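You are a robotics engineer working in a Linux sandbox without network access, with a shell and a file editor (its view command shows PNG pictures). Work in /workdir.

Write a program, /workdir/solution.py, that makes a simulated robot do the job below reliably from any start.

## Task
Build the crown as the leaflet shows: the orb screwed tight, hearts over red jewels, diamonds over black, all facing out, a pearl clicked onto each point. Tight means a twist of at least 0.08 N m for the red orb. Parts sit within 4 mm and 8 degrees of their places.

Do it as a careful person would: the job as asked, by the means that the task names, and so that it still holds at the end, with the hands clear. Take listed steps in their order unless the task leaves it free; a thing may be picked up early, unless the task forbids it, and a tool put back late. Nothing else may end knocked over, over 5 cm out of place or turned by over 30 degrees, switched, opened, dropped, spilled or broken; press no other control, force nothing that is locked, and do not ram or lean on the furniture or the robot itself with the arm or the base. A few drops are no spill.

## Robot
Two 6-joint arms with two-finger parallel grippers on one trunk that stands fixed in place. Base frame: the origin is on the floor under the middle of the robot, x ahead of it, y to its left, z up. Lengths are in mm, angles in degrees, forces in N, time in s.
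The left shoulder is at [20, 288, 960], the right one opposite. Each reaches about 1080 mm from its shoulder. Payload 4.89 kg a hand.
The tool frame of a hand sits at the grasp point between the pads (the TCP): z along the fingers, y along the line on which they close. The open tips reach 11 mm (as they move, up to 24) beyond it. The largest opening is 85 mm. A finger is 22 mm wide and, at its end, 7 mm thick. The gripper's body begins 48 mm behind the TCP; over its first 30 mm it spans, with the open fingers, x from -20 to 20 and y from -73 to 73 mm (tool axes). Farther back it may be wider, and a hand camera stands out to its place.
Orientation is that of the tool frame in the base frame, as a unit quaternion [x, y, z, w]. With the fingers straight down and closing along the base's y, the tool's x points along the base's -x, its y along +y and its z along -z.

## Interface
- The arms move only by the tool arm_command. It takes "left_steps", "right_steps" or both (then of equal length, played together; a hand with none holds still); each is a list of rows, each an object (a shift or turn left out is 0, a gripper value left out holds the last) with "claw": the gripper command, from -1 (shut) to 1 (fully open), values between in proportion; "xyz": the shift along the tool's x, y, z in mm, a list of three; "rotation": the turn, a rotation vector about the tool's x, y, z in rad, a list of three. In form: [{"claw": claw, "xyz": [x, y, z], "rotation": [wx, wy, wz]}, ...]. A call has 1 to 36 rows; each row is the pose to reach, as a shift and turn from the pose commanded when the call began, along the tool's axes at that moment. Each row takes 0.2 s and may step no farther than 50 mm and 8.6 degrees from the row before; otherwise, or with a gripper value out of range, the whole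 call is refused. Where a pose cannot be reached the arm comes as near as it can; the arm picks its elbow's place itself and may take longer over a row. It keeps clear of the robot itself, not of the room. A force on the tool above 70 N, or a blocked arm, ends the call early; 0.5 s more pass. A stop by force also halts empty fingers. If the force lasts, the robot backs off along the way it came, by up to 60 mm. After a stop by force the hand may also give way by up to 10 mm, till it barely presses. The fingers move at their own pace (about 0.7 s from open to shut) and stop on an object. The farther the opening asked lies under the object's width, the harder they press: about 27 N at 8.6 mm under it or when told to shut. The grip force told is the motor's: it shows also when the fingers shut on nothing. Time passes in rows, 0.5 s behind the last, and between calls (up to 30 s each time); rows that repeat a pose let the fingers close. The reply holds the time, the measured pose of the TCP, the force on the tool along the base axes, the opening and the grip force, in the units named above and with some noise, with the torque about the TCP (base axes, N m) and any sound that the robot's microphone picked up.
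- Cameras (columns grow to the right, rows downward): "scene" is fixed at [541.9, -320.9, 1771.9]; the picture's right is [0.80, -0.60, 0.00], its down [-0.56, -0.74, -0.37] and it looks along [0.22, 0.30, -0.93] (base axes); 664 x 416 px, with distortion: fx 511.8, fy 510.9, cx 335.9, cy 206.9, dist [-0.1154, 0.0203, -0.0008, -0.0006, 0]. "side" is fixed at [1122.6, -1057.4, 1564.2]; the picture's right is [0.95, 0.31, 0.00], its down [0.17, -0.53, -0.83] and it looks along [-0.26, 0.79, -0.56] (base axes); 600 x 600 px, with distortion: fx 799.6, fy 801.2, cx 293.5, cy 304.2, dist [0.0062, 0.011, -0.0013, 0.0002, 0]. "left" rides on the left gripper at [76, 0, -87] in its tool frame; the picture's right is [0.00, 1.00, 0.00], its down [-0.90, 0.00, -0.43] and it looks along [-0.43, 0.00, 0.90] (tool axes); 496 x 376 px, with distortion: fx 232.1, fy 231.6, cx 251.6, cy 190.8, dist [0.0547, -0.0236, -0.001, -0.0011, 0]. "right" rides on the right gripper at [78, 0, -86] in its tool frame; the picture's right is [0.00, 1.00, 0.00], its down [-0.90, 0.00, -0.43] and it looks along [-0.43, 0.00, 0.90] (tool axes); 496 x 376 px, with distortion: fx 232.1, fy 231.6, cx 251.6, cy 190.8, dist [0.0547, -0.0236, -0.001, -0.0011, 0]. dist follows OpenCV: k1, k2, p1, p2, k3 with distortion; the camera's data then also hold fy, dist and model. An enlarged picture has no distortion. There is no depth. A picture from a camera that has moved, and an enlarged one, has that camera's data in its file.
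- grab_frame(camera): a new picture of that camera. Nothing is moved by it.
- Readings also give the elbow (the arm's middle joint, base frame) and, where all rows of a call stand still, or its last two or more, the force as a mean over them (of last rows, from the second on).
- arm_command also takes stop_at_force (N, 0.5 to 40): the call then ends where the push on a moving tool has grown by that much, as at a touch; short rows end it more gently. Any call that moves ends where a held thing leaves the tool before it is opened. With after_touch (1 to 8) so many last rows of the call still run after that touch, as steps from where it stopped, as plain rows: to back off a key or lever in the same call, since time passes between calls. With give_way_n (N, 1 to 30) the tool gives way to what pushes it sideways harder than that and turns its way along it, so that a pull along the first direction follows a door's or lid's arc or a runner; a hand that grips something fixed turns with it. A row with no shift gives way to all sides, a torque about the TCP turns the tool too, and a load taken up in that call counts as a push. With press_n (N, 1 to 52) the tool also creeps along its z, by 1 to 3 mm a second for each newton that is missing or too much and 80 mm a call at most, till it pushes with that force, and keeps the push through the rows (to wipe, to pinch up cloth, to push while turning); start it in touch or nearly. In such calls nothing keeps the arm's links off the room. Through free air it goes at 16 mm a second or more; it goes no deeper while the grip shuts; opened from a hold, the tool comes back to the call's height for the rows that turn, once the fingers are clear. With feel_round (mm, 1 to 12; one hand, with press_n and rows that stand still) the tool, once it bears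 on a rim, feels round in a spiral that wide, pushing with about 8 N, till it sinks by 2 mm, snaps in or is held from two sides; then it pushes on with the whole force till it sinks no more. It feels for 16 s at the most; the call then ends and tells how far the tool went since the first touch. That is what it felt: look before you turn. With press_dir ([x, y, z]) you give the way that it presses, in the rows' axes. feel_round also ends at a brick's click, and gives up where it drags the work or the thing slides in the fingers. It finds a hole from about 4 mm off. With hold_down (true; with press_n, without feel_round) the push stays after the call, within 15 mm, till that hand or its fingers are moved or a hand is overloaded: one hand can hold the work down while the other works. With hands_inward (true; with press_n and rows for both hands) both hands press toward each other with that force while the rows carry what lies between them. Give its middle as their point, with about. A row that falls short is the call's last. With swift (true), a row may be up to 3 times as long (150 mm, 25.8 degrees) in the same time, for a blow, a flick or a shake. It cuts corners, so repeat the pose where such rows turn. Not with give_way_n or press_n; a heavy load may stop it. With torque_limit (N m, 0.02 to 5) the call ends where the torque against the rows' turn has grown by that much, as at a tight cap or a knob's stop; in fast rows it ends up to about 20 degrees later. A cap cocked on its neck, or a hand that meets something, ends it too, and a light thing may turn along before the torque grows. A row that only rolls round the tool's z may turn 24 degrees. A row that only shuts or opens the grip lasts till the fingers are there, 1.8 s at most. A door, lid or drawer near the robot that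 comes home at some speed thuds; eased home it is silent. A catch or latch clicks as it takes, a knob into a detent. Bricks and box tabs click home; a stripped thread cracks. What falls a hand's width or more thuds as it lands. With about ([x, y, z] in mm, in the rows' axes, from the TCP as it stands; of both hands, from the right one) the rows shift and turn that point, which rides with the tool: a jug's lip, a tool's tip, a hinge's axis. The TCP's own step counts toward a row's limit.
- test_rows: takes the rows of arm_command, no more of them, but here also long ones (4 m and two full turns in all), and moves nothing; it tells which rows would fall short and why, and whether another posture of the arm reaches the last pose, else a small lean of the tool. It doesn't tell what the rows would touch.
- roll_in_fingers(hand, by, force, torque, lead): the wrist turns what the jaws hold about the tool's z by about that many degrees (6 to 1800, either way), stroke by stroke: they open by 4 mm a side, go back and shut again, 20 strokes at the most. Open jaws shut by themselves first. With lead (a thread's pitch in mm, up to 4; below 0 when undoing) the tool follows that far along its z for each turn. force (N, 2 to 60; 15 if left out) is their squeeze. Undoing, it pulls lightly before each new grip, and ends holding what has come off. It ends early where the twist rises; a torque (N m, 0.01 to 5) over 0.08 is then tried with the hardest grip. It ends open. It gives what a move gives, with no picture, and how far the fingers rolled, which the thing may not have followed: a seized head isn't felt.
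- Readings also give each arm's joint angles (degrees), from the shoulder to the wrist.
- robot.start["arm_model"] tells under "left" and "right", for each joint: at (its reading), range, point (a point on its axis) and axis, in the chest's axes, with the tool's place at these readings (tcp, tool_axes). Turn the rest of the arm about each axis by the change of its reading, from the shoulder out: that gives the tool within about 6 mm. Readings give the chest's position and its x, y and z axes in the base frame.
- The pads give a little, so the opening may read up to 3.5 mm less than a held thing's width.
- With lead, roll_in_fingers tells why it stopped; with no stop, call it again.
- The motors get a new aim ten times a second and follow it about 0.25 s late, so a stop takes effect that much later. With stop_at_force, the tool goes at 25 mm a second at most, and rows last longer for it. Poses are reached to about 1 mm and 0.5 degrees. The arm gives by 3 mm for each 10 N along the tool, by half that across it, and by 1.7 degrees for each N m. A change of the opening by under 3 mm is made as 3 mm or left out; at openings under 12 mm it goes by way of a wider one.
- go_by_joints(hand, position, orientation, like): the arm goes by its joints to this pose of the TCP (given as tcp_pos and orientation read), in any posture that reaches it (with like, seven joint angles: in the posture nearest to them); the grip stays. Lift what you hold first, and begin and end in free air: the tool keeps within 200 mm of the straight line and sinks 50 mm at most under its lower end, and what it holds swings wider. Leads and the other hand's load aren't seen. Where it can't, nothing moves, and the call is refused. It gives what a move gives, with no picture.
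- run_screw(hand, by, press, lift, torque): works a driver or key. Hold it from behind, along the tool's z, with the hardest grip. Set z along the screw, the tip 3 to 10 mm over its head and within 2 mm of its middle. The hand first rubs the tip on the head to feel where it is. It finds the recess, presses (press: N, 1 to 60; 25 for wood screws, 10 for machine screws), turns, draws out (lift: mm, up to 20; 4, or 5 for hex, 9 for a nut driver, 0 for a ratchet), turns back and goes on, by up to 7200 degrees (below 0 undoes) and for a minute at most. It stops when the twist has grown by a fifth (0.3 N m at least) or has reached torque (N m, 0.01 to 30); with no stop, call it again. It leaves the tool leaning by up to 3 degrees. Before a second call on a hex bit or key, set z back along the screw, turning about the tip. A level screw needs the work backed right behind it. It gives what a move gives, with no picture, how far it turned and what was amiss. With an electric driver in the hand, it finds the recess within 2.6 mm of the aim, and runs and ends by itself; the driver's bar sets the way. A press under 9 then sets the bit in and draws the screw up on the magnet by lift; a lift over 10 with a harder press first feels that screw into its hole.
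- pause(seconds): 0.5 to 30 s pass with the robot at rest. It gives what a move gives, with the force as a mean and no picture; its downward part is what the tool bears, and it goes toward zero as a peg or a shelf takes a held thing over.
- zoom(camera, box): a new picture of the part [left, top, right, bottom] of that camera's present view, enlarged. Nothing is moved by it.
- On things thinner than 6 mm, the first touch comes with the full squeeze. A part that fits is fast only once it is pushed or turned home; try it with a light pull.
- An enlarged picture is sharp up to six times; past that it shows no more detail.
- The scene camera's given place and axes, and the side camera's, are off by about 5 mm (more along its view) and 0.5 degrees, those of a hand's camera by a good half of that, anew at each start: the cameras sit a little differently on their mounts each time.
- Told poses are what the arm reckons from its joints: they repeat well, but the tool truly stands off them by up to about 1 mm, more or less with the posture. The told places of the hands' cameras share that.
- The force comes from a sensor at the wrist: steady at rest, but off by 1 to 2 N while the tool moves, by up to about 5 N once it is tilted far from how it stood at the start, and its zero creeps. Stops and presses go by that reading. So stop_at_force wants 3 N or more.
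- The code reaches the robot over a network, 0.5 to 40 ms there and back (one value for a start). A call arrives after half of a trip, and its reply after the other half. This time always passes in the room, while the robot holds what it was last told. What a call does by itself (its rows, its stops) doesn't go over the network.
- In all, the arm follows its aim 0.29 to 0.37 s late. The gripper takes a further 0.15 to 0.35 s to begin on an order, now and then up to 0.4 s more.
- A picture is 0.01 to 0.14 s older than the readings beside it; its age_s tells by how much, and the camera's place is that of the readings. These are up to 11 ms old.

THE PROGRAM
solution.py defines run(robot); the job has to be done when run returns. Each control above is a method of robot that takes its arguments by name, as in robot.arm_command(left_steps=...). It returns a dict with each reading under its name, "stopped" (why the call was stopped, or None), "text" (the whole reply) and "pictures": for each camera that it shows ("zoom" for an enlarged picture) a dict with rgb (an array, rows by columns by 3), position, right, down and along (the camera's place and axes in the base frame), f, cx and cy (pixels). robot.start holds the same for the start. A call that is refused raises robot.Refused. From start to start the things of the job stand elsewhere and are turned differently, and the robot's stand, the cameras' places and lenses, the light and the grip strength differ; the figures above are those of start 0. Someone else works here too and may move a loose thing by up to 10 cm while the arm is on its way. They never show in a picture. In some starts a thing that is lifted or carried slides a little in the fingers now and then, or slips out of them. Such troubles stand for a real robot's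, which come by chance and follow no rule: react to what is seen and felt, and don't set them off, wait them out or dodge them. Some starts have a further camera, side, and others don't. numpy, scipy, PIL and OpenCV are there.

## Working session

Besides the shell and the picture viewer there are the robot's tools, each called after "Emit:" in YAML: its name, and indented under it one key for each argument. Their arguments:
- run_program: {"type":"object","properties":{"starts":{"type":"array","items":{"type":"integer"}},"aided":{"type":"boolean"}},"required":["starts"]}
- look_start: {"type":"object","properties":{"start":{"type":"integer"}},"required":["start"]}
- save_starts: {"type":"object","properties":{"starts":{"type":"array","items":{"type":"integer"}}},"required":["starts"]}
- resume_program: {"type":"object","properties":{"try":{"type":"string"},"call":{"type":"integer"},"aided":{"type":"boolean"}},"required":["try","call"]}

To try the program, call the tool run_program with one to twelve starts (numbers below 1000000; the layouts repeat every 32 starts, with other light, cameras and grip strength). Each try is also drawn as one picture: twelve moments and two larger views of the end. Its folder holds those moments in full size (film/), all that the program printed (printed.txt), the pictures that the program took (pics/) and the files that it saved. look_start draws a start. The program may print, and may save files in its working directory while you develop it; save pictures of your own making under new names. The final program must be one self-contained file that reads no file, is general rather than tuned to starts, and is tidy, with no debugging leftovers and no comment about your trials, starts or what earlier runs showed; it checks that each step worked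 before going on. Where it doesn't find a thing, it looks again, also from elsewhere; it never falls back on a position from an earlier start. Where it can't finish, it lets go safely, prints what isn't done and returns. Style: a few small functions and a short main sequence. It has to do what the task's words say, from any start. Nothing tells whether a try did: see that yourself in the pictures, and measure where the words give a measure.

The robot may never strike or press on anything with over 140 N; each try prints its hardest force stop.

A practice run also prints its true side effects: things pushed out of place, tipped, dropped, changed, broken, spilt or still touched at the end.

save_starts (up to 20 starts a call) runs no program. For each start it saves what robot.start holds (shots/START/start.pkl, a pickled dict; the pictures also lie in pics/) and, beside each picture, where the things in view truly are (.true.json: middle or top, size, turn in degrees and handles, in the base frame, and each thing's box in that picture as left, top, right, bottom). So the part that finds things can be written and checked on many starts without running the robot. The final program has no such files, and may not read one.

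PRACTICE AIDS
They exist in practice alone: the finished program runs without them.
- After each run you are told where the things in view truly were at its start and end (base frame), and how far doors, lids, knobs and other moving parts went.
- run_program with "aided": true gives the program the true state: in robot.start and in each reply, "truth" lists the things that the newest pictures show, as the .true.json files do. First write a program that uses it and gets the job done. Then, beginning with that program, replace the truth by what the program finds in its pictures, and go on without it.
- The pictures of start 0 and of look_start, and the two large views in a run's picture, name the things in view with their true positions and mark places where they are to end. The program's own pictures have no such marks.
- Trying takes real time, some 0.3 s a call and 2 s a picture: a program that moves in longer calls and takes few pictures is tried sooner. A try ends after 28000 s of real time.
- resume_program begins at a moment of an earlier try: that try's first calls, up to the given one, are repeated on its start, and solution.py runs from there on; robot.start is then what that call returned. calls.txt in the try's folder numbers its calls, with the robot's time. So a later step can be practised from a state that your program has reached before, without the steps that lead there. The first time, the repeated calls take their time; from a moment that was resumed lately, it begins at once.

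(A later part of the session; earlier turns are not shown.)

Emit:
run_program:
  starts: [193,194,199,203,205,208,213,222]
  aided: true

```text
start 193: the program ran to its end; ended at 1753 s after 633 calls; force stops 0; side effects: crown orb on the floor; picture: runs/031_start193/film.png
truly, at the start (base frame, mm): crown band middle [796.0, -54.0, 776.0], turned 123.0 degrees; tall heart point middle [748.0, 140.0, 799.0], turned -90.0 degrees; short diamond point middle [755.0, -276.0, 788.0], turned -86.0 degrees; tall heart point middle [888.0, 140.0, 799.0], turned -90.0 degrees; short diamond point middle [818.0, 140.0, 788.0], turned -90.0 degrees; tall heart point middle [895.0, -266.0, 799.0], turned -86.0 degrees; short diamond point middle [825.0, -271.0, 788.0], turned -86.0 degrees; pearl middle [929.0, 269.0, 750.0], turned -126.0 degrees; pearl middle [727.0, -349.0, 750.0], turned -100.0 degrees; pearl middle [951.0, 78.0, 750.0], turned -118.0 degrees; pearl middle [808.0, -481.0, 750.0], turned -83.0 degrees; pearl middle [698.0, 240.0, 750.0], turned 62.0 degrees; pearl middle [863.0, -370.0, 750.0], turned 79.0 degrees; red orb middle [752.0, 218.0, 754.0], turned -178.0 degrees; rib section middle [688.0, -571.0, 754.0], turned -82.0 degrees; slotted block middle [825.0, -271.0, 753.0], turned -86.0 degrees
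truly, at the end (base frame, mm): crown band middle [796.0, -54.0, 776.0], turned 123.0 degrees; tall heart point middle [748.0, 140.0, 799.0], turned -90.0 degrees; short diamond point middle [755.0, -276.0, 788.0], turned -86.0 degrees; tall heart point middle [888.0, 140.0, 799.0], turned -90.0 degrees; short diamond point middle [818.0, 140.0, 788.0], turned -90.0 degrees; tall heart point middle [895.0, -266.0, 799.0], turned -86.0 degrees; short diamond point middle [825.0, -271.0, 788.0], turned -86.0 degrees; pearl middle [929.0, 269.0, 750.0], turned -126.0 degrees; pearl middle [727.0, -349.0, 750.0], turned -100.0 degrees; pearl middle [951.0, 78.0, 750.0], turned -118.0 degrees; pearl middle [808.0, -481.0, 750.0], turned -83.0 degrees; pearl middle [698.0, 240.0, 750.0], turned 62.0 degrees; pearl middle [863.0, -370.0, 750.0], turned 79.0 degrees; red orb middle [515.0, 433.0, 14.0], turned 119.0 degrees
Trouble: forced drop
Trouble: no orb is to be seen
Trouble: no orb is to be seen
Trouble: no orb is to be seen
Trouble: no orb is to be seen
Trouble: no orb is to be seen
Trouble: no orb is to be seen
Trouble: no orb is to be seen
Trouble: no orb is to be seen
Trouble: no orb is to be seen
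Trouble: no orb is to be seen
Trouble: no orb is to be seen
Trouble: no orb is to be seen
Not done: orb, screw, heart, heart, heart, diamond, diamond, diamond

start 194: the program ran to its end; ended at 2100 s after 804 calls; force stops 0; side effects: none; picture: runs/031_start194/film.png
truly, at the start (base frame, mm): crown band middle [809.0, -77.0, 776.0], turned -177.0 degrees; tall heart point middle [755.0, 150.0, 799.0], turned -69.0 degrees; short diamond point middle [746.0, -244.0, 788.0], turned -91.0 degrees; tall heart point middle [886.0, 199.0, 799.0], turned -69.0 degrees; short diamond point middle [820.0, 174.0, 788.0], turned -69.0 degrees; tall heart point middle [886.0, -245.0, 799.0], turned -91.0 degrees; short diamond point middle [816.0, -245.0, 788.0], turned -91.0 degrees; pearl middle [1036.0, 10.0, 750.0], turned 51.0 degrees; pearl middle [657.0, -131.0, 750.0], turned 144.0 degrees; pearl middle [1009.0, 192.0, 750.0], turned -159.0 degrees; pearl middle [655.0, -194.0, 750.0], turned 20.0 degrees; pearl middle [809.0, 72.0, 750.0], turned 78.0 degrees; pearl middle [785.0, -309.0, 750.0], turned 34.0 degrees; red orb middle [668.0, 4.0, 754.0], turned 151.0 degrees; slotted block middle [820.0, 174.0, 753.0], turned -69.0 degrees; slotted block middle [816.0, -245.0, 753.0], turned -91.0 degrees
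truly, at the end (base frame, mm): crown band middle [841.0, -56.0, 776.0], turned -104.0 degrees; tall heart point middle [862.0, -130.0, 818.0], turned 16.0 degrees; short diamond point middle [916.0, -74.0, 807.0], turned 76.0 degrees; tall heart point middle [767.0, -37.0, 818.0], turned -104.0 degrees; short diamond point middle [788.0, -111.0, 807.0], turned -44.0 degrees; tall heart point middle [895.0, 0.0, 818.0], turned 136.0 degrees; short diamond point middle [820.0, 18.0, 807.0], turned -164.0 degrees; pearl middle [1036.0, 10.0, 750.0], turned 51.0 degrees; pearl middle [657.0, -131.0, 750.0], turned 144.0 degrees; pearl middle [1009.0, 192.0, 750.0], turned -159.0 degrees; pearl middle [655.0, -194.0, 750.0], turned 20.0 degrees; pearl middle [808.0, 73.0, 750.0], turned 70.0 degrees; pearl middle [785.0, -309.0, 750.0], turned 34.0 degrees; red orb middle [841.0, -56.0, 823.0], turned -44.0 degrees
Trouble: forced drop
Trouble: forced drop
Trouble: forced drop
Trouble: forced drop
Trouble: the heart is not in the fingers
Trouble: forced drop
Trouble: forced drop
Trouble: forced drop
The crown is built.

start 199: the program ran to its end; ended at 2357 s after 881 calls; force stops 0; side effects: none; picture: runs/031_start199/film.png
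truly, at the start (base frame, mm): crown band middle [783.0, -73.0, 776.0], turned 71.0 degrees; tall heart point middle [760.0, 98.0, 799.0], turned -91.0 degrees; short diamond point middle [743.0, -296.0, 788.0], turned -85.0 degrees; tall heart point middle [900.0, 96.0, 799.0], turned -91.0 degrees; short diamond point middle [830.0, 97.0, 788.0], turned -91.0 degrees; tall heart point middle [882.0, -283.0, 799.0], turned -85.0 degrees; short diamond point middle [812.0, -289.0, 788.0], turned -85.0 degrees; pearl middle [1009.0, 207.0, 750.0], turned 105.0 degrees; pearl middle [960.0, -320.0, 750.0], turned 122.0 degrees; pearl middle [894.0, 257.0, 750.0], turned -69.0 degrees; pearl middle [1008.0, -23.0, 750.0], turned 177.0 degrees; pearl middle [718.0, 200.0, 750.0], turned 138.0 degrees; pearl middle [877.0, -397.0, 750.0], turned -14.0 degrees; red orb middle [664.0, 206.0, 754.0], turned 29.0 degrees; rib section middle [688.0, -571.0, 754.0], turned -82.0 degrees; slotted block middle [812.0, -289.0, 753.0], turned -85.0 degrees
truly, at the end (base frame, mm): crown band middle [711.0, -61.0, 776.0], turned -99.0 degrees; tall heart point middle [669.0, -258.0, 744.0], turned -2.0 degrees; short diamond point middle [679.0, 129.0, 744.0], turned 90.0 degrees; tall heart point middle [636.0, -50.0, 818.0], turned -99.0 degrees; short diamond point middle [921.0, 24.0, 745.0], turned 175.0 degrees; tall heart point middle [759.0, -1.0, 818.0], turned 141.0 degrees; short diamond point middle [813.0, -289.0, 788.0], turned -85.0 degrees; pearl middle [1009.0, 207.0, 750.0], turned 105.0 degrees; pearl middle [960.0, -320.0, 750.0], turned 122.0 degrees; pearl middle [894.0, 257.0, 750.0], turned -69.0 degrees; pearl middle [1008.0, -23.0, 750.0], turned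 177.0 degrees; pearl middle [718.0, 200.0, 750.0], turned 138.0 degrees; pearl middle [877.0, -397.0, 750.0], turned -14.0 degrees; red orb middle [711.0, -61.0, 823.0], turned 99.0 degrees
Trouble: forced drop
Trouble: forced drop
Trouble: forced drop
Trouble: forced drop
Trouble: forced drop
Trouble: forced drop
Trouble: the diamond in the fingers cannot be made out
Trouble: the diamond in the fingers cannot be made out
Trouble: the right hand was stopped: stopped in row 11 (right hand): the held thing left the tool; the commanded pose is now the measured one
Trouble: the fingers meet something on their way to the diamond
Trouble: the diamond is not in the fingers
Trouble: the diamond is not in the fingers
Not done: diamond, diamond

start 203: the program ran to its end; ended at 2115 s after 832 calls; force stops 0; side effects: none; picture: runs/031_start203/film.png
truly, at the start (base frame, mm): crown band middle [778.0, -95.0, 776.0], turned 41.0 degrees; tall heart point middle [582.0, -9.0, 799.0], turned -32.0 degrees; short diamond point middle [752.0, -371.0, 788.0], turned -55.0 degrees; tall heart point middle [656.0, 110.0, 799.0], turned -32.0 degrees; short diamond point middle [619.0, 51.0, 788.0], turned -32.0 degrees; tall heart point middle [867.0, -292.0, 799.0], turned -55.0 degrees; short diamond point middle [809.0, -332.0, 788.0], turned -55.0 degrees; pearl middle [610.0, -179.0, 750.0], turned -41.0 degrees; pearl middle [971.0, -446.0, 750.0], turned -153.0 degrees; pearl middle [622.0, 212.0, 750.0], turned -101.0 degrees; pearl middle [1052.0, -355.0, 750.0], turned -123.0 degrees; pearl middle [676.0, -177.0, 750.0], turned 67.0 degrees; pearl middle [979.0, -93.0, 750.0], turned 95.0 degrees; red orb middle [527.0, -100.0, 754.0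], turned 178.0 degrees; slotted block middle [619.0, 51.0, 753.0], turned -32.0 degrees; leaflet middle [961.0, 119.0, 873.0], turned -47.0 degrees
truly, at the end (base frame, mm): crown band middle [777.0, -93.0, 776.0], turned -56.0 degrees; tall heart point middle [772.0, -16.0, 818.0], turned -176.0 degrees; short diamond point middle [783.0, -169.0, 807.0], turned 4.0 degrees; tall heart point middle [714.0, -136.0, 818.0], turned -56.0 degrees; short diamond point middle [709.0, -59.0, 807.0], turned -116.0 degrees; tall heart point middle [847.0, -126.0, 818.0], turned 64.0 degrees; short diamond point middle [841.0, -50.0, 807.0], turned 124.0 degrees; pearl middle [610.0, -179.0, 750.0], turned -41.0 degrees; pearl middle [971.0, -446.0, 750.0], turned -153.0 degrees; pearl middle [622.0, 212.0, 750.0], turned -101.0 degrees; pearl middle [1052.0, -355.0, 750.0], turned -123.0 degrees; pearl middle [676.0, -177.0, 750.0], turned 67.0 degrees; pearl middle [979.0, -93.0, 750.0], turned 95.0 degrees; red orb middle [777.0, -93.0, 823.0], turned 23.0 degrees
Trouble: the orb is not where it was expected
Trouble: forced drop
Trouble: forced drop
Trouble: forced drop
Trouble: forced drop
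Trouble: forced drop
Trouble: the fingers meet something on their way to the diamond
Trouble: forced drop
Trouble: forced drop
The crown is built.

start 205: the program ran to its end; ended at 2779 s after 1073 calls; force stops 0; side effects: none; picture: runs/031_start205/film.png
truly, at the start (base frame, mm): crown band middle [865.0, 13.0, 776.0], turned -78.0 degrees; tall heart point middle [770.0, 181.0, 799.0], turned -75.0 degrees; short diamond point middle [683.0, -220.0, 788.0], turned -72.0 degrees; tall heart point middle [905.0, 218.0, 799.0], turned -75.0 degrees; short diamond point middle [837.0, 200.0, 788.0], turned -75.0 degrees; tall heart point middle [816.0, -177.0, 799.0], turned -72.0 degrees; short diamond point middle [749.0, -198.0, 788.0], turned -72.0 degrees; pearl middle [631.0, 200.0, 750.0], turned 5.0 degrees; pearl middle [622.0, -77.0, 750.0], turned 87.0 degrees; pearl middle [749.0, 365.0, 750.0], turned -9.0 degrees; pearl middle [945.0, -160.0, 750.0], turned -64.0 degrees; pearl middle [719.0, -20.0, 750.0], turned 84.0 degrees; pearl middle [798.0, -304.0, 750.0], turned -90.0 degrees; red orb middle [638.0, 20.0, 754.0], turned 113.0 degrees; slotted block middle [749.0, -198.0, 753.0], turned -72.0 degrees; rib section middle [688.0, -521.0, 754.0], turned -82.0 degrees
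truly, at the end (base frame, mm): crown band middle [827.0, -8.0, 776.0], turned 20.0 degrees; tall heart point middle [751.0, 5.0, 818.0], turned -100.0 degrees; short diamond point middle [902.0, -21.0, 807.0], turned 80.0 degrees; tall heart point middle [876.0, 51.0, 818.0], turned 140.0 degrees; short diamond point middle [777.0, -67.0, 807.0], turned -40.0 degrees; tall heart point middle [853.0, -80.0, 818.0], turned 20.0 degrees; short diamond point middle [800.0, 64.0, 807.0], turned -160.0 degrees; pearl middle [631.0, 200.0, 750.0], turned 5.0 degrees; pearl middle [622.0, -77.0, 750.0], turned 87.0 degrees; pearl middle [749.0, 365.0, 750.0], turned -9.0 degrees; pearl middle [945.0, -160.0, 750.0], turned -64.0 degrees; pearl middle [719.0, -20.0, 750.0], turned 84.0 degrees; pearl middle [798.0, -304.0, 750.0], turned -90.0 degrees; red orb middle [827.0, -8.0, 823.0], turned 54.0 degrees
Trouble: the orb is not where it was expected
Trouble: forced drop
Trouble: forced drop
Trouble: no heart is to be seen
Trouble: forced drop
Trouble: forced drop
Trouble: forced drop
Trouble: forced drop
Trouble: forced drop
The crown is built.

start 208: the program ran to its end; ended at 2668 s after 968 calls; force stops 0; side effects: none; picture: runs/031_start208/film.png
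truly, at the start (base frame, mm): crown band middle [848.0, -95.0, 776.0], turned 21.0 degrees; tall heart point middle [748.0, 90.0, 799.0], turned -90.0 degrees; short diamond point middle [736.0, -342.0, 788.0], turned -76.0 degrees; tall heart point middle [888.0, 90.0, 799.0], turned -90.0 degrees; short diamond point middle [818.0, 90.0, 788.0], turned -90.0 degrees; tall heart point middle [872.0, -309.0, 799.0], turned -76.0 degrees; short diamond point middle [804.0, -325.0, 788.0], turned -76.0 degrees; pearl middle [927.0, 271.0, 750.0], turned 93.0 degrees; pearl middle [673.0, -416.0, 750.0], turned -157.0 degrees; pearl middle [640.0, 150.0, 750.0], turned 58.0 degrees; pearl middle [851.0, -501.0, 750.0], turned 42.0 degrees; pearl middle [685.0, 49.0, 750.0], turned 84.0 degrees; pearl middle [919.0, -436.0, 750.0], turned 7.0 degrees; red orb middle [661.0, -135.0, 754.0], turned -126.0 degrees; slotted block middle [804.0, -325.0, 753.0], turned -76.0 degrees; slotted block middle [818.0, 90.0, 753.0], turned -90.0 degrees
truly, at the end (base frame, mm): crown band middle [844.0, -93.0, 776.0], turned 134.0 degrees; tall heart point middle [770.0, -72.0, 818.0], turned -106.0 degrees; short diamond point middle [918.0, -113.0, 807.0], turned 74.0 degrees; tall heart point middle [899.0, -39.0, 818.0], turned 134.0 degrees; short diamond point middle [825.0, -18.0, 807.0], turned -166.0 degrees; tall heart point middle [863.0, -167.0, 818.0], turned 14.0 degrees; short diamond point middle [1011.0, -70.0, 744.0], turned 25.0 degrees; pearl middle [927.0, 271.0, 750.0], turned 93.0 degrees; pearl middle [673.0, -416.0, 750.0], turned -157.0 degrees; pearl middle [640.0, 150.0, 750.0], turned 58.0 degrees; pearl middle [851.0, -501.0, 750.0], turned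 42.0 degrees; pearl middle [685.0, 49.0, 750.0], turned 84.0 degrees; pearl middle [919.0, -436.0, 750.0], turned 7.0 degrees; red orb middle [844.0, -93.0, 823.0], turned -13.0 degrees
Trouble: forced drop
Trouble: forced drop
Trouble: forced drop
Trouble: forced drop
Trouble: the heart is not in the fingers
Trouble: forced drop
Trouble: forced drop
Trouble: forced drop
Trouble: no diamond can be brought to the crown
Trouble: no diamond can be brought to the crown
Trouble: no diamond can be brought to the crown
Trouble: no diamond can be brought to the crown
Trouble: no diamond can be brought to the crown
Trouble: no diamond can be brought to the crown
Trouble: no diamond can be brought to the crown
Trouble: no diamond can be brought to the crown
Trouble: no diamond can be brought to the crown
Trouble: no diamond can be brought to the crown
Not done: diamond

start 213: the program ran to its end; ended at 2312 s after 857 calls; force stops 0; side effects: none; picture: runs/031_start213/film.png
truly, at the start (base frame, mm): crown band middle [808.0, 65.0, 776.0], turned 6.0 degrees; tall heart point middle [792.0, 243.0, 799.0], turned -87.0 degrees; short diamond point middle [743.0, -94.0, 788.0], turned -94.0 degrees; tall heart point middle [931.0, 251.0, 799.0], turned -87.0 degrees; short diamond point middle [862.0, 247.0, 788.0], turned -87.0 degrees; tall heart point middle [883.0, -105.0, 799.0], turned -94.0 degrees; short diamond point middle [813.0, -99.0, 788.0], turned -94.0 degrees; pearl middle [978.0, 347.0, 750.0], turned -55.0 degrees; pearl middle [985.0, -34.0, 750.0], turned -60.0 degrees; pearl middle [662.0, 229.0, 750.0], turned -161.0 degrees; pearl middle [795.0, -270.0, 750.0], turned 92.0 degrees; pearl middle [766.0, 413.0, 750.0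], turned 144.0 degrees; pearl middle [754.0, -298.0, 750.0], turned 136.0 degrees; red orb middle [854.0, -252.0, 754.0], turned -27.0 degrees; rib section middle [688.0, -421.0, 754.0], turned -82.0 degrees; slotted block middle [813.0, -99.0, 753.0], turned -94.0 degrees
truly, at the end (base frame, mm): crown band middle [789.0, 100.0, 776.0], turned 160.0 degrees; tall heart point middle [839.0, 41.0, 818.0], turned 40.0 degrees; short diamond point middle [740.0, 158.0, 807.0], turned -140.0 degrees; tall heart point middle [815.0, 172.0, 818.0], turned 160.0 degrees; short diamond point middle [865.0, 113.0, 807.0], turned 101.0 degrees; tall heart point middle [714.0, 86.0, 818.0], turned -80.0 degrees; short diamond point middle [763.0, 28.0, 807.0], turned -20.0 degrees; pearl middle [978.0, 347.0, 750.0], turned -55.0 degrees; pearl middle [985.0, -34.0, 750.0], turned -60.0 degrees; pearl middle [662.0, 229.0, 750.0], turned -161.0 degrees; pearl middle [670.0, -11.0, 750.0], turned -9.0 degrees; pearl middle [766.0, 413.0, 750.0], turned 144.0 degrees; pearl middle [754.0, -298.0, 750.0], turned 136.0 degrees; red orb middle [789.0, 100.0, 823.0], turned -32.0 degrees
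Trouble: forced drop
Trouble: forced drop
Trouble: the heart is not in the fingers
Trouble: forced drop
Trouble: forced drop
Trouble: forced drop
Trouble: forced drop
Trouble: forced drop
Trouble: the diamond is not in the fingers
The crown is built.

start 222: the program ran to its end; ended at 2311 s after 813 calls; force stops 0; side effects: crown point on the floor; picture: runs/031_start222/film.png
truly, at the start (base frame, mm): crown band middle [882.0, 6.0, 776.0], turned -57.0 degrees; tall heart point middle [805.0, 212.0, 799.0], turned -76.0 degrees; short diamond point middle [667.0, -189.0, 788.0], turned -84.0 degrees; tall heart point middle [941.0, 245.0, 799.0], turned -76.0 degrees; short diamond point middle [873.0, 228.0, 788.0], turned -76.0 degrees; tall heart point middle [807.0, -175.0, 799.0], turned -84.0 degrees; short diamond point middle [737.0, -182.0, 788.0], turned -84.0 degrees; pearl middle [687.0, 156.0, 750.0], turned 125.0 degrees; pearl middle [717.0, 13.0, 750.0], turned -180.0 degrees; pearl middle [919.0, 381.0, 750.0], turned -139.0 degrees; pearl middle [773.0, -444.0, 750.0], turned 122.0 degrees; pearl middle [707.0, 276.0, 750.0], turned 149.0 degrees; pearl middle [842.0, -307.0, 750.0], turned -65.0 degrees; red orb middle [904.0, -179.0, 754.0], turned -115.0 degrees; slotted block middle [737.0, -182.0, 753.0], turned -84.0 degrees
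truly, at the end (base frame, mm): crown band middle [882.0, 6.0, 776.0], turned -100.0 degrees; tall heart point middle [931.0, 66.0, 819.0], turned 140.0 degrees; short diamond point middle [667.0, -189.0, 788.0], turned -84.0 degrees; tall heart point middle [277.0, -55.0, 4.0], turned -29.0 degrees; short diamond point middle [873.0, 229.0, 788.0], turned -74.0 degrees; tall heart point middle [806.0, 19.0, 818.0], turned -99.0 degrees; short diamond point middle [737.0, -182.0, 788.0], turned -84.0 degrees; pearl middle [687.0, 156.0, 750.0], turned 125.0 degrees; pearl middle [717.0, 13.0, 750.0], turned -180.0 degrees; pearl middle [919.0, 381.0, 750.0], turned -139.0 degrees; pearl middle [773.0, -444.0, 750.0], turned 122.0 degrees; pearl middle [707.0, 276.0, 750.0], turned 149.0 degrees; pearl middle [842.0, -307.0, 750.0], turned -65.0 degrees; red orb middle [882.0, 6.0, 823.0], turned 82.0 degrees
Trouble: forced drop
Trouble: the orb is not where it was expected
Trouble: forced drop
Trouble: forced drop
Trouble: the heart is not in the fingers
Trouble: forced drop
Trouble: the heart is not in the fingers
Trouble: the heart is not where it was expected
Trouble: the heart is not where it was expected
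Trouble: the heart is not where it was expected
Trouble: the heart is not where it was expected
Trouble: no heart is to be seen
Trouble: no heart is to be seen
Trouble: no heart is to be seen
Trouble: no heart is to be seen
Trouble: no heart is to be seen
Not done: heart, diamond, diamond, diamond
```

```bash
cd /workdir; grep -h "_match_" runs/031*/log.txt | sed 's/np.float64//; s/array//; s/  */ /g; s/^[^f]*fit//' | cut -c1-150
```

```text
012_match_orb [675.7 39.9] None 0.3s
017_match_orb [675.7 39.9] None 0.3s
022_match_orb [675.7 39.9] None 0.3s
027_match_orb [675.7 39.9] None 0.3s
032_match_orb [675.7 39.9] None 0.3s
033_match_orb [584. 254.] None 0.3s
038_match_orb [675.7 39.9] None 0.3s
043_match_orb [675.7 39.9] None 0.3s
048_match_orb [675.7 39.9] None 0.3s
053_match_orb [675.7 39.9] None 0.3s
058_match_orb [675.7 39.9] None 0.3s
063_match_orb [675.7 39.9] None 0.3s
068_match_orb [675.7 39.9] None 0.3s
021_match_heart [737.4 13.9] (([655.9, 52.1, 741.4]), (1.0), 'err [-0.2 0.3 -2.1] dyaw -140.4 lean 89.1/89') 3.4s
033_match_heart [ 898.6 -153.2] (([953. , -66. , 741.3]), (1.0), 'err [ 0. 1. -2.7] dyaw -90.6 lean 90.0/88') 3.1s
035_match_heart [698. 60.] (([696.3, 60.9, 741.7]), (1.0), 'err [ 0. 0.9 -0.9] dyaw 41.6 lean 87.5/88') 3.0s
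039_match_heart [696.3 60.9] (([697. , 60. , 740.1]), (1.0), 'err [ 0.8 0.4 -1.8] dyaw 44.8 lean 86.3/88') 3.2s
050_match_heart [889.6 141.4] (([793.7, 64.4, 756.6]), (0.08), 'err [43.6 6.7 39.1] dyaw 41.5 lean 34.8/89') 2.7s
053_match_heart [794. 64.4] (([796.6, 50.1, 741. ]), (1.0), 'err [-0.5 -0.2 -2.6] dyaw -156.0 lean 89.3/89') 2.7s
070_match_diamond [ 751.9 -226.5] (([ 760.5, -189.1, 745. ]), (0.99), 'err [ 1. 0.3 -1.8] dyaw 72.0 lean 92.2/90') 2.7s
074_match_diamond [ 760.5 -189.1] (([ 761. , -188.7, 743.7]), (0.99), 'err [ 1.6 0.6 -2.1] dyaw 93.0 lean 89.4/90') 2.7s
076_match_diamond [698.9 0.9] (([698.8, -0.2, 741.2]), (1.0), 'err [-0. -0.8 -1.9] dyaw 161.9 lean 87.6/88') 2.9s
088_match_diamond [ 757.3 -100.2] (([ 761.8, -171.9, 742.4]), (1.0), 'err [ 1.3 -0.2 -0.7] dyaw -117.0 lean 87.6/88') 3.0s
090_match_diamond [698.1 -20.2] (([697.1, -20.2, 741.9]), (1.0), 'err [-0.7 0.4 -0.8] dyaw 171.2 lean 86.6/88') 3.0s
110_match_diamond [820.4 173.9] (([856.3, 119.9, 742. ]), (1.0), 'err [ 0.4 -0.1 -2.2] dyaw -97.4 lean 90.4/87') 4.4s
112_match_diamond [698.1 19.6] (([700. , 19.2, 740.8]), (1.0), 'err [ 0.1 -0.2 -2.1] dyaw -53.9 lean 86.8/87') 4.5s
116_match_diamond [700. 19.2] (([699.7, 18.8, 740.9]), (1.0), 'err [-0.2 -0.4 -1.8] dyaw -47.4 lean 86.7/87') 4.4s
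023_match_heart [762.4 78.2] (([812.5, 143.3, 758.8]), (0.8), 'err [ 1.2 0.3 -1.4] dyaw -113.0 lean 101.2/102') 3.3s
025_match_heart [697.8 39.9] (([699.9, 36.7, 740.8]), (1.0), 'err [ 0.8 -0.8 -2. ] dyaw -58.5 lean 87.9/88') 3.2s
033_match_heart [ 746.5 -167.9] (([ 762.9, -216.1, 773.5]), (0.03), 'err [-0.7 -1.4 1.2] dyaw 178.0 lean 104.8/106') 3.1s
034_match_heart [659.8 30.9] (([664.3, -11.1, 740.9]), (1.0), 'err [ 2.2 0.1 -1.3] dyaw 173.9 lean 86.9/89') 3.0s
036_match_heart [699.9 110.4] (([699.5, 110. , 742.7]), (1.0), 'err [ 0.2 0. -0.7] dyaw -147.5 lean 89.0/89') 3.1s
051_match_heart [899.7 97.6] (([856. , 99. , 766.1]), (1.0), 'err [ 2.8 -1. -2.4] dyaw 44.3 lean 89.2/90') 2.9s
053_match_heart [699.3 40.2] (([701.7, 39.9, 747.3]), (1.0), 'err [ 1.6 -0.5 -2.5] dyaw -122.8 lean 93.1/93') 3.0s
057_match_heart [701.7 39.9] (([701.7, 39.7, 747.1]), (1.0), 'err [ 1.6 -0.6 -2.3] dyaw -117.3 lean 92.5/93') 3.0s
065_match_diamond [700.4 -89.1] (([635.3, -39.5, 740.4]), (0.99), 'err [ 2. -0.2 -1.6] dyaw -35.1 lean 84.6/87') 2.7s
067_match_diamond [700.1 129.4] (([702.1, 53.4, 742.5]), (0.97), 'err [ 2.1 -0.7 -1.2] dyaw -130.1 lean 81.1/84') 3.0s
069_match_diamond [ 699.2 -180.3] (([ 699.7, -180.1, 741.8]), (1.0), 'err [ 0.7 -0.1 -1.2] dyaw -168.8 lean 87.3/88') 2.8s
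076_match_diamond [ 699.2 -180.3] (([ 725.6, -122.2, 785.9]), (0.02), 'err [ 14.9 -78.2 0.1] dyaw -118.1 lean 4.5/0') 3.1s
081_match_diamond [ 725.6 -122.2] (([717.5, -49.5, 757.3]), (0.15), 'err [ 3.9 -7.4 -29. ] dyaw -165.5 lean 12.5/0') 2.9s
086_match_diamond [ 658.2 -209.6] (([ 664.6, -211.2, 758.1]), (0.01), 'err [ 0.1 -0.5 -1.6] dyaw -0.3 lean 1.3/0') 4.5s
087_match_diamond [ 829.5 -169.8] (([ 829.1, -170.3, 758.5]), (0.01), 'err [-0.5 -1.4 -1.3] dyaw -0.3 lean 1.6/0') 4.4s
088_match_diamond [ 670.6 -210. ] (([ 670.7, -210.2, 757.9]), (0.03), 'err [ 0.5 -1.8 -1.8] dyaw -1.1 lean 1.6/0') 4.6s
089_match_diamond [ 830.2 -169.1] (([ 828.9, -160.6, 741.9]), (1.0), 'err [ 1.7 -0.5 -0.3] dyaw -149.9 lean 85.3/88') 4.4s
091_match_diamond [ 698.1 -220.6] (([ 698.7, -220.1, 741.8]), (1.0), 'err [ 0.7 0.1 -1. ] dyaw 178.2 lean 86.6/88') 4.4s
095_match_diamond [ 741. -134.5] (([ 741.6, -128. , 783.3]), (0.18), 'err [-70.1 157.5 16.2] dyaw -76.1 lean 10.2/0') 4.3s
098_match_diamond [ 741.6 -128. ] (([ 741.3, -132.9, 785. ]), (0.0), 'err [-70.4 156.8 18.2] dyaw 108.3 lean 4.2/0') 4.0s
099_match_diamond [ 669.9 -209.8] (([ 670.6, -227.8, 742.9]), (0.97), 'err [-143.8 40.7 -39.9] dyaw -111.5 lean 75.7/0') 4.4s
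103_match_diamond [ 669.6 -227.2] (([ 670.7, -228.1, 742.6]), (0.97), 'err [-143.4 40.3 -40. ] dyaw -113.9 lean 75.5/0') 4.3s
028_match_heart [581.2 -7.2] (([578.1, 30.8, 748.2]), (1.0), 'err [ 0.8 1.6 -0.3] dyaw 159.3 lean 92.7/92') 3.4s
036_match_heart [678.6 103.1] (([606. , 157.9, 743.1]), (1.0), 'err [-0.1 0.1 0.2] dyaw 63.7 lean 88.0/88') 3.4s
040_match_heart [606. 157.9] (([606.4, 158.3, 742.3]), (1.0), 'err [ 0.3 0.4 -0.3] dyaw 34.2 lean 87.6/88') 2.9s
057_match_diamond [776.3 -67. ] (([786.2, -33.8, 790.7]), (0.9), 'err [ 0.9 -1.3 -2.4] dyaw 110.6 lean 82.0/81') 2.8s
061_match_diamond [785.3 -32.8] (([786.7, -36.5, 788.6]), (0.88), 'err [ 2.7 -2.3 -2.4] dyaw 121.7 lean 76.2/80') 2.8s
062_match_diamond [775.1 6.9] (([786.1, -33.8, 791.6]), (0.91), 'err [ 2.6 0.1 -2.6] dyaw 104.8 lean 85.2/81') 2.8s
064_match_diamond [417.5 -20.6] (([417.6, -21.8, 741.7]), (0.99), 'err [ 0. 0.4 -0.7] dyaw -129.5 lean 85.8/88') 2.8s
076_match_diamond [631.4 48.1] (([691.3, 55.9, 741.9]), (0.99), 'err [ 1.5 0.1 -0.2] dyaw -41.5 lean 84.9/87') 2.9s
078_match_diamond [419. 19.7] (([419.2, 20.1, 742. ]), (1.0), 'err [ 0.3 -0.2 -0.7] dyaw 27.2 lean 86.5/87') 2.9s
086_match_diamond [ 793.3 -154.3] (([ 805.1, -164. , 785.2]), (0.05), 'err [-0.6 -0.2 -0.6] dyaw -1.6 lean 4.6/0') 3.2s
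087_match_diamond [389.8 -10. ] (([392.8, -11.1, 759.5]), (0.02), 'err [-0.1 -0.4 -0.2] dyaw 0.2 lean 1.0/0') 2.9s
088_match_diamond [409.6 50. ] (([410.3, 49.3, 759.1]), (0.03), 'err [ 0.1 -0.2 -0.6] dyaw -0.5 lean 1.6/0') 3.0s
089_match_diamond [389.8 -10.5] (([389. , -11.5, 760.1]), (0.04), 'err [ 0.1 -0.5 0.3] dyaw -0.2 lean 2.5/2') 4.5s
090_match_diamond [409.9 50.1] (([409.5, 50.3, 759.6]), (0.01), 'err [ 0.3 -0.9 -0.1] dyaw -0.9 lean 0.7/0') 4.2s
091_match_diamond [389.6 -10.1] (([388.7, -9.5, 758.7]), (0.0), 'err [-0.7 -0.6 -1.1] dyaw -0.4 lean 1.1/0') 4.2s
092_match_diamond [410. 50.3] (([408.4, 50.9, 759.3]), (0.02), 'err [ 0.3 -0.4 -0.4] dyaw -0.8 lean 1.0/0') 4.5s
093_match_diamond [389.8 -10.6] (([390.2, 5.9, 740.6]), (1.0), 'err [ 0.8 0.1 -1.6] dyaw -166.6 lean 85.1/88') 4.5s
009_match_orb [636. 4.] (([709.3, 94.4, 759.4]), (0.0), 'err [-7.7 -1.6 9.8] dyaw 0.0 lean 180.0/83') 0.4s
015_match_orb [650.4 9.5] (([651.1, 10. , 763.6]), (0.0), 'err [0.1 1. 9. ] dyaw 0.0 lean 180.0/0') 0.3s
025_match_heart [ 796.6 -109.5] (([ 838.6, -111.2, 741.8]), (1.0), 'err [ 2.8 0.7 -0.8] dyaw 13.7 lean 87.5/88') 3.3s
027_match_heart [678.6 19.9] (([678.6, 19.7, 741.1]), (0.99), 'err [ 0.4 0.8 -0.6] dyaw -52.3 lean 85.9/88') 3.0s
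039_match_heart [829.6 162.4] (([797.9, 144.7, 761.7]), (0.8), 'err [0.6 0.7 0. ] dyaw 103.9 lean 96.6/98') 3.3s
041_match_heart [677.6 20.6] (([673.9, 24.7, 742.1]), (1.0), 'err [ 0.7 -0. -0.3] dyaw -49.5 lean 87.1/88') 2.9s
052_match_heart [910.4 200.8] (([891.8, 184.7, 760.5]), (0.89), 'err [ 0.5 1.4 -2.1] dyaw -57.0 lean 103.5/103') 2.8s
056_match_pearl [722. -12.] (([719.5, -19.9, 751.7]), (0.0), 'err [0.5 0.1 2.7] dyaw 0.0 lean 180.0/0') 0.3s
058_match_heart [891.8 184.7] (([891.8, 184.8, 760.6]), (0.88), 'err [ 1.1 1.5 -2.3] dyaw -54.9 lean 104.3/103') 3.0s
060_match_pearl [720.1 -20.5] (([719.3, -19.8, 751.8]), (0.0), 'err [0.3 0.2 2.8] dyaw 0.0 lean 180.0/0') 0.3s
062_match_heart [677.8 -0.9] (([677.6, 1.2, 743.6]), (1.0), 'err [0.6 1. 0.5] dyaw -116.8 lean 88.3/89') 2.9s
067_match_pearl [719.9 -20.1] (([719. , -19.9, 752.1]), (0.0), 'err [0. 0.1 3.1] dyaw 0.0 lean 180.0/0') 0.3s
072_match_pearl [720.2 -20.3] (([719.4, -20.1, 751.1]), (0.0), 'err [ 0.4 -0.1 2.1] dyaw 0.0 lean 180.0/0') 0.3s
078_match_pearl [719.6 -20.5] (([719.4, -20.1, 751.2]), (0.0), 'err [ 0.4 -0.1 2.2] dyaw 0.0 lean 180.0/0') 0.3s
083_match_pearl [719.9 -20.6] (([719.2, -20. , 751.6]), (0.0), 'err [0.2 0. 2.6] dyaw 0.0 lean 180.0/0') 0.3s
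085_match_diamond [ 694.4 -162.9] (([727.8, -87. , 742.4]), (1.0), 'err [ 1.6 0.2 -0.5] dyaw -7.3 lean 87.0/87') 3.2s
087_match_pearl [720. -20.5] (([719.3, -20.2, 752.1]), (0.0), 'err [ 0.3 -0.2 3.1] dyaw 0.0 lean 180.0/0') 0.3s
089_match_diamond [678.2 -1.2] (([678.5, -0.1, 742.7]), (1.0), 'err [0.5 0.9 0.4] dyaw 23.6 lean 85.5/87') 2.9s
094_match_pearl [720.2 -20.5] (([719.1, -19.9, 751.5]), (0.0), 'err [0.1 0.1 2.5] dyaw 0.0 lean 180.0/0') 0.5s
099_match_pearl [719.8 -20.3] (([719.5, -20.3, 751.7]), (0.0), 'err [ 0.5 -0.3 2.7] dyaw 0.0 lean 180.0/0') 0.5s
101_match_diamond [859.7 141.3] (([823.6, 104.3, 764.9]), (0.51), 'err [-0.9 1.7 -1. ] dyaw -54.6 lean 112.0/112') 4.6s
106_match_pearl [720.1 -20.5] (([719.1, -20. , 751.2]), (0.0), 'err [0.1 0. 2.2] dyaw 0.0 lean 180.0/0') 0.5s
108_match_diamond [823.6 104.3] (([825.8, 122.7, 743.2]), (0.99), 'err [ 0.1 -0.4 -0.2] dyaw 101.4 lean 88.4/88') 4.8s
110_match_pearl [719.8 -20.3] (([719.1, -19.8, 751.6]), (0.0), 'err [0.1 0.2 2.6] dyaw 0.0 lean 180.0/0') 0.5s
112_match_diamond [678.5 20.4] (([679.1, 19.6, 743. ]), (0.99), 'err [ 0.2 0.2 -0. ] dyaw 115.7 lean 87.4/88') 4.4s
116_match_pearl [719.7 -20.2] (([719.3, -20.2, 751. ]), (0.0), 'err [ 0.3 -0.2 2. ] dyaw 0.0 lean 180.0/0') 0.5s
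118_match_diamond [679.1 19.6] (([679.2, 19.6, 742.6]), (0.99), 'err [ 0.4 0.2 -0.5] dyaw 112.0 lean 87.6/88') 4.6s
122_match_pearl [719.6 -20.3] (([719.5, -20.4, 751.4]), (0.0), 'err [ 0.5 -0.4 2.4] dyaw 0.0 lean 180.0/0') 0.5s
124_match_diamond [679.2 19.6] (([678.9, 19.4, 743.2]), (0.99), 'err [-0. 0. 0.1] dyaw 110.4 lean 87.6/88') 4.3s
129_match_pearl [719.9 -20.7] (([719. , -20. , 751.4]), (0.0), 'err [0. 0. 2.4] dyaw 0.0 lean 180.0/0') 0.5s
134_match_pearl [720.1 -20.6] (([719.2, -20.2, 751.3]), (0.0), 'err [ 0.2 -0.2 2.3] dyaw 0.0 lean 180.0/0') 0.5s
136_match_diamond [774.1 -68.9] (([718.7, -90. , 742. ]), (1.0), 'err [ 0.9 -0.3 -0.7] dyaw 161.5 lean 86.5/88') 4.3s
141_match_pearl [719.9 -20.6] (([719.4, -20.3, 751.2]), (0.0), 'err [ 0.4 -0.3 2.2] dyaw 0.0 lean 180.0/0') 0.5s
023_match_heart [748.6 88.8] (([704.2, 106.1, 748.5]), (1.0), 'err [ 1.2 -0.5 -0.2] dyaw -26.1 lean 93.0/92') 3.2s
025_match_heart [698.9 -0.4] (([696.6, -1.2, 744.3]), (1.0), 'err [ 0.3 -0. 1.6] dyaw 174.5 lean 87.8/89') 3.4s
039_match_heart [ 810.7 -188.1] (([ 816.4, -255.2, 745.3]), (0.99), 'err [1.2 0.5 0.6] dyaw 130.0 lean 84.2/85') 3.1s
041_match_heart [698.4 0.7] (([697.7, 0. , 745.8]), (1.0), 'err [ 0.4 -0.9 2.5] dyaw 136.9 lean 88.8/89') 3.1s
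056_match_heart [891.4 75.7] (([778.9, 47.6, 754.7]), (0.48), 'err [23.6 33.5 29.6] dyaw 68.9 lean 29.9/100') 2.9s
059_match_heart [778.4 47.6] (([777.3, 51.3, 760.3]), (0.85), 'err [ 0.7 -0. 1.8] dyaw 67.8 lean 99.8/100') 2.9s
063_match_heart [777.3 51.3] (([777.4, 51.2, 760.6]), (0.85), 'err [ 0.9 -0.1 1.8] dyaw 66.9 lean 100.3/100') 2.7s
075_match_diamond [765.9 -28.3] (([760.5, -16.4, 743.7]), (1.0), 'err [0.9 0.3 1. ] dyaw -176.2 lean 86.4/88') 2.8s
087_match_diamond [823.3 -80.5] (([818.9, -37.2, 799.4]), (0.71), 'err [0.4 1. 1. ] dyaw 98.4 lean 93.6/94') 3.1s
091_match_diamond [818.9 -37.2] (([833.4, -33.8, 798.6]), (0.74), 'err [ 0.1 -0.6 0.1] dyaw 97.9 lean 94.0/95') 3.2s
102_match_diamond [ 915.9 -128.5] (([1020. , -88.7, 742.3]), (1.0), 'err [ 0.2 0.6 -1.1] dyaw 22.0 lean 88.3/87') 4.6s
105_match_diamond [1020. -88.7] (([1019.3, -88.8, 745.7]), (1.0), 'err [-0.4 0.5 2.3] dyaw 60.4 lean 88.2/87') 4.6s
108_match_diamond [1019.3 -88.8] (([1019.9, -88.6, 744.7]), (1.0), 'err [0. 0.7 1.5] dyaw 56.3 lean 87.9/87') 4.8s
111_match_diamond [1019.9 -88.6] (([1020. , -88.7, 744.8]), (1.0), 'err [0.2 0.6 1.4] dyaw 61.8 lean 88.4/87') 4.3s
114_match_diamond [1020. -88.7] (([1020.7, -87.9, 743.4]), (1.0), 'err [0.5 1.2 0.8] dyaw 49.8 lean 86.4/87') 4.2s
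117_match_diamond [1020.7 -87.9] (([1020.7, -88.3, 743.7]), (1.0), 'err [0.6 0.8 0.8] dyaw 51.0 lean 86.8/87') 4.4s
120_match_diamond [1020.7 -88.3] (([1020.7, -87.7, 743.6]), (1.0), 'err [0.6 1.5 0.7] dyaw 54.8 lean 87.1/87') 4.3s
123_match_diamond [1020.7 -87.7] (([1020.2, -88.2, 744.3]), (1.0), 'err [0.2 1. 1.2] dyaw 56.4 lean 87.6/87') 4.6s
126_match_diamond [1020.2 -88.2] (([1020.8, -88.4, 743.5]), (1.0), 'err [0.4 0.6 0.9] dyaw 47.6 lean 86.2/87') 4.1s
130_match_diamond [1020.8 -88.4] (([1020. , -88.6, 744.8]), (1.0), 'err [0.4 0.8 1.2] dyaw 68.6 lean 88.9/87') 4.3s
133_match_diamond [1020. -88.6] (([1020.4, -88.2, 744. ]), (1.0), 'err [0.3 1. 1. ] dyaw 51.3 lean 87.4/87') 4.5s
027_match_heart [786. 230.1] (([772.9, 337.1, 755.5]), (0.08), 'err [-11.8 -37.9 38.5] dyaw -125.3 lean 33.2/89') 3.2s
030_match_heart [772.7 337.7] (([760.1, 337.6, 744. ]), (1.0), 'err [2.2 0.8 0.6] dyaw -104.1 lean 89.0/89') 3.1s
032_match_heart [718.5 180.5] (([718.3, 181.1, 743. ]), (1.0), 'err [1. 0.1 0. ] dyaw 131.7 lean 88.3/89') 3.2s
044_match_heart [912.9 152.4] (([920.2, 156.1, 751.2]), (0.85), 'err [ 1. -0.1 -0. ] dyaw -0.7 lean 58.7/58') 2.6s
048_match_heart [920.2 156.1] (([928.1, 147.9, 751.5]), (0.85), 'err [ 1.1 -0.6 0.6] dyaw -4.5 lean 57.8/59') 2.8s
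059_match_heart [895.7 -43. ] (([934.7, 41.5, 742.7]), (1.0), 'err [ 0.4 -0.3 -1.1] dyaw 83.4 lean 89.5/88') 2.8s
060_match_heart [979.7 41.5] (([976.8, 39.8, 743.5]), (1.0), 'err [0.9 0.7 0.8] dyaw -34.9 lean 87.5/88') 3.0s
062_match_heart [ 698.3 -180.3] (([ 698.1, -180.6, 742.3]), (1.0), 'err [-0.2 0.4 0.2] dyaw 17.0 lean 86.7/88') 2.6s
066_match_heart [ 698.1 -180.6] (([ 699. , -181.2, 741.8]), (1.0), 'err [ 0.8 -0. 0.1] dyaw 19.8 lean 86.0/88') 2.9s
074_match_diamond [743.6 -71.1] (([777.3, -51.7, 746.3]), (0.98), 'err [ 1.5 0. -2. ] dyaw -109.4 lean 93.5/92') 2.8s
078_match_diamond [777.3 -51.7] (([777. , -51.9, 746.2]), (0.98), 'err [ 1.1 -0. -1.2] dyaw -95.0 lean 90.9/92') 3.0s
080_match_diamond [ 698.9 -180.3] (([ 699.4, -181.7, 742.2]), (1.0), 'err [ 0.6 -0.4 -0. ] dyaw -1.0 lean 85.0/87') 3.2s
088_match_diamond [856. 211.9] (([866.8, 179. , 751.4]), (0.93), 'err [0.8 0.6 0.2] dyaw 12.4 lean 68.5/65') 4.6s
096_match_diamond [813.2 -90. ] (([799.6, -36.9, 742.9]), (0.99), 'err [1.2 0.6 0.4] dyaw -124.4 lean 86.2/88') 4.5s
098_match_diamond [ 699.6 -169.9] (([ 699.8, -170. , 743. ]), (1.0), 'err [ 0.5 -0.7 0.1] dyaw 135.9 lean 87.1/88') 4.4s
102_match_diamond [ 699.8 -170. ] (([ 699.9, -170. , 743.2]), (1.0), 'err [ 0.7 -0.7 0.2] dyaw 136.1 lean 87.2/88') 4.4s
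106_match_diamond [ 700.2 -170.3] (([ 786.6, -212.7, 743.2]), (1.0), 'err [ 0.3 -0.3 0.4] dyaw -170.6 lean 86.8/88') 4.2s
012_match_orb [738.5 -67.4] None 0.3s
013_match_orb [680. -58.] (([690. , -61.3, 752.5]), (0.0), 'err [-0. -0.3 -2.1] dyaw 0.0 lean 180.0/180') 0.3s
029_match_heart [ 797.5 -100.9] (([808.8, -99. , 742.1]), (1.0), 'err [0.8 0.9 0.3] dyaw 35.5 lean 86.1/88') 3.2s
031_match_heart [679. -20.2] (([678.6, -19.8, 741.8]), (1.0), 'err [ 0.4 0.5 -0.3] dyaw 18.9 lean 86.7/88') 3.2s
039_match_heart [852.7 192.5] (([872.8, 163.2, 743.7]), (0.98), 'err [ 1.2 1.1 -0.6] dyaw 48.8 lean 83.4/85') 3.4s
043_match_heart [872.3 161.6] (([876.8, 160.2, 742.8]), (0.99), 'err [0.5 1.5 0.3] dyaw 17.6 lean 82.0/84') 2.8s
045_match_heart [679.8 9.7] (([680.3, 12.4, 741.2]), (1.0), 'err [ 0.1 0.2 -1. ] dyaw 44.8 lean 86.7/88') 2.7s
056_match_heart [936.7 -16.6] (([941.1, 54.1, 811.2]), (0.28), 'err [-11.2 -6.3 7. ] dyaw 54.7 lean 102.8/65') 2.8s
059_match_heart [940.9 54. ] (([935.4, 63.9, 828.7]), (0.75), 'err [-10.9 6.3 14.1] dyaw 23.5 lean 123.2/65') 2.9s
063_match_heart [935.4 63.9] (([933.8, 64.1, 827.3]), (0.76), 'err [-13.3 6.1 13.1] dyaw 20.8 lean 122.2/65') 2.8s
067_match_heart [933.8 64.1] (([933.9, 64.2, 825.7]), (0.74), 'err [-12.2 8.4 8.8] dyaw 11.1 lean 128.2/65') 2.8s
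071_match_heart [933.9 64.2] (([934.2, 63.1, 827.1]), (0.76), 'err [-12.9 5.4 12.5] dyaw 19.6 lean 123.1/65') 3.0s
075_match_heart [934.2 63.1] (([946.2, 5. , 778.5]), (0.38), 'err [ 1.2 2.1 -3.7] dyaw 36.9 lean 62.8/65') 3.1s
076_match_heart [589.4 9.6] None 3.1s
081_match_heart [589.4 9.6] None 3.0s
086_match_heart [589.4 9.6] None 4.6s
091_match_heart [589.4 9.6] None 4.8s
096_match_heart [589.4 9.6] None 4.5s
```

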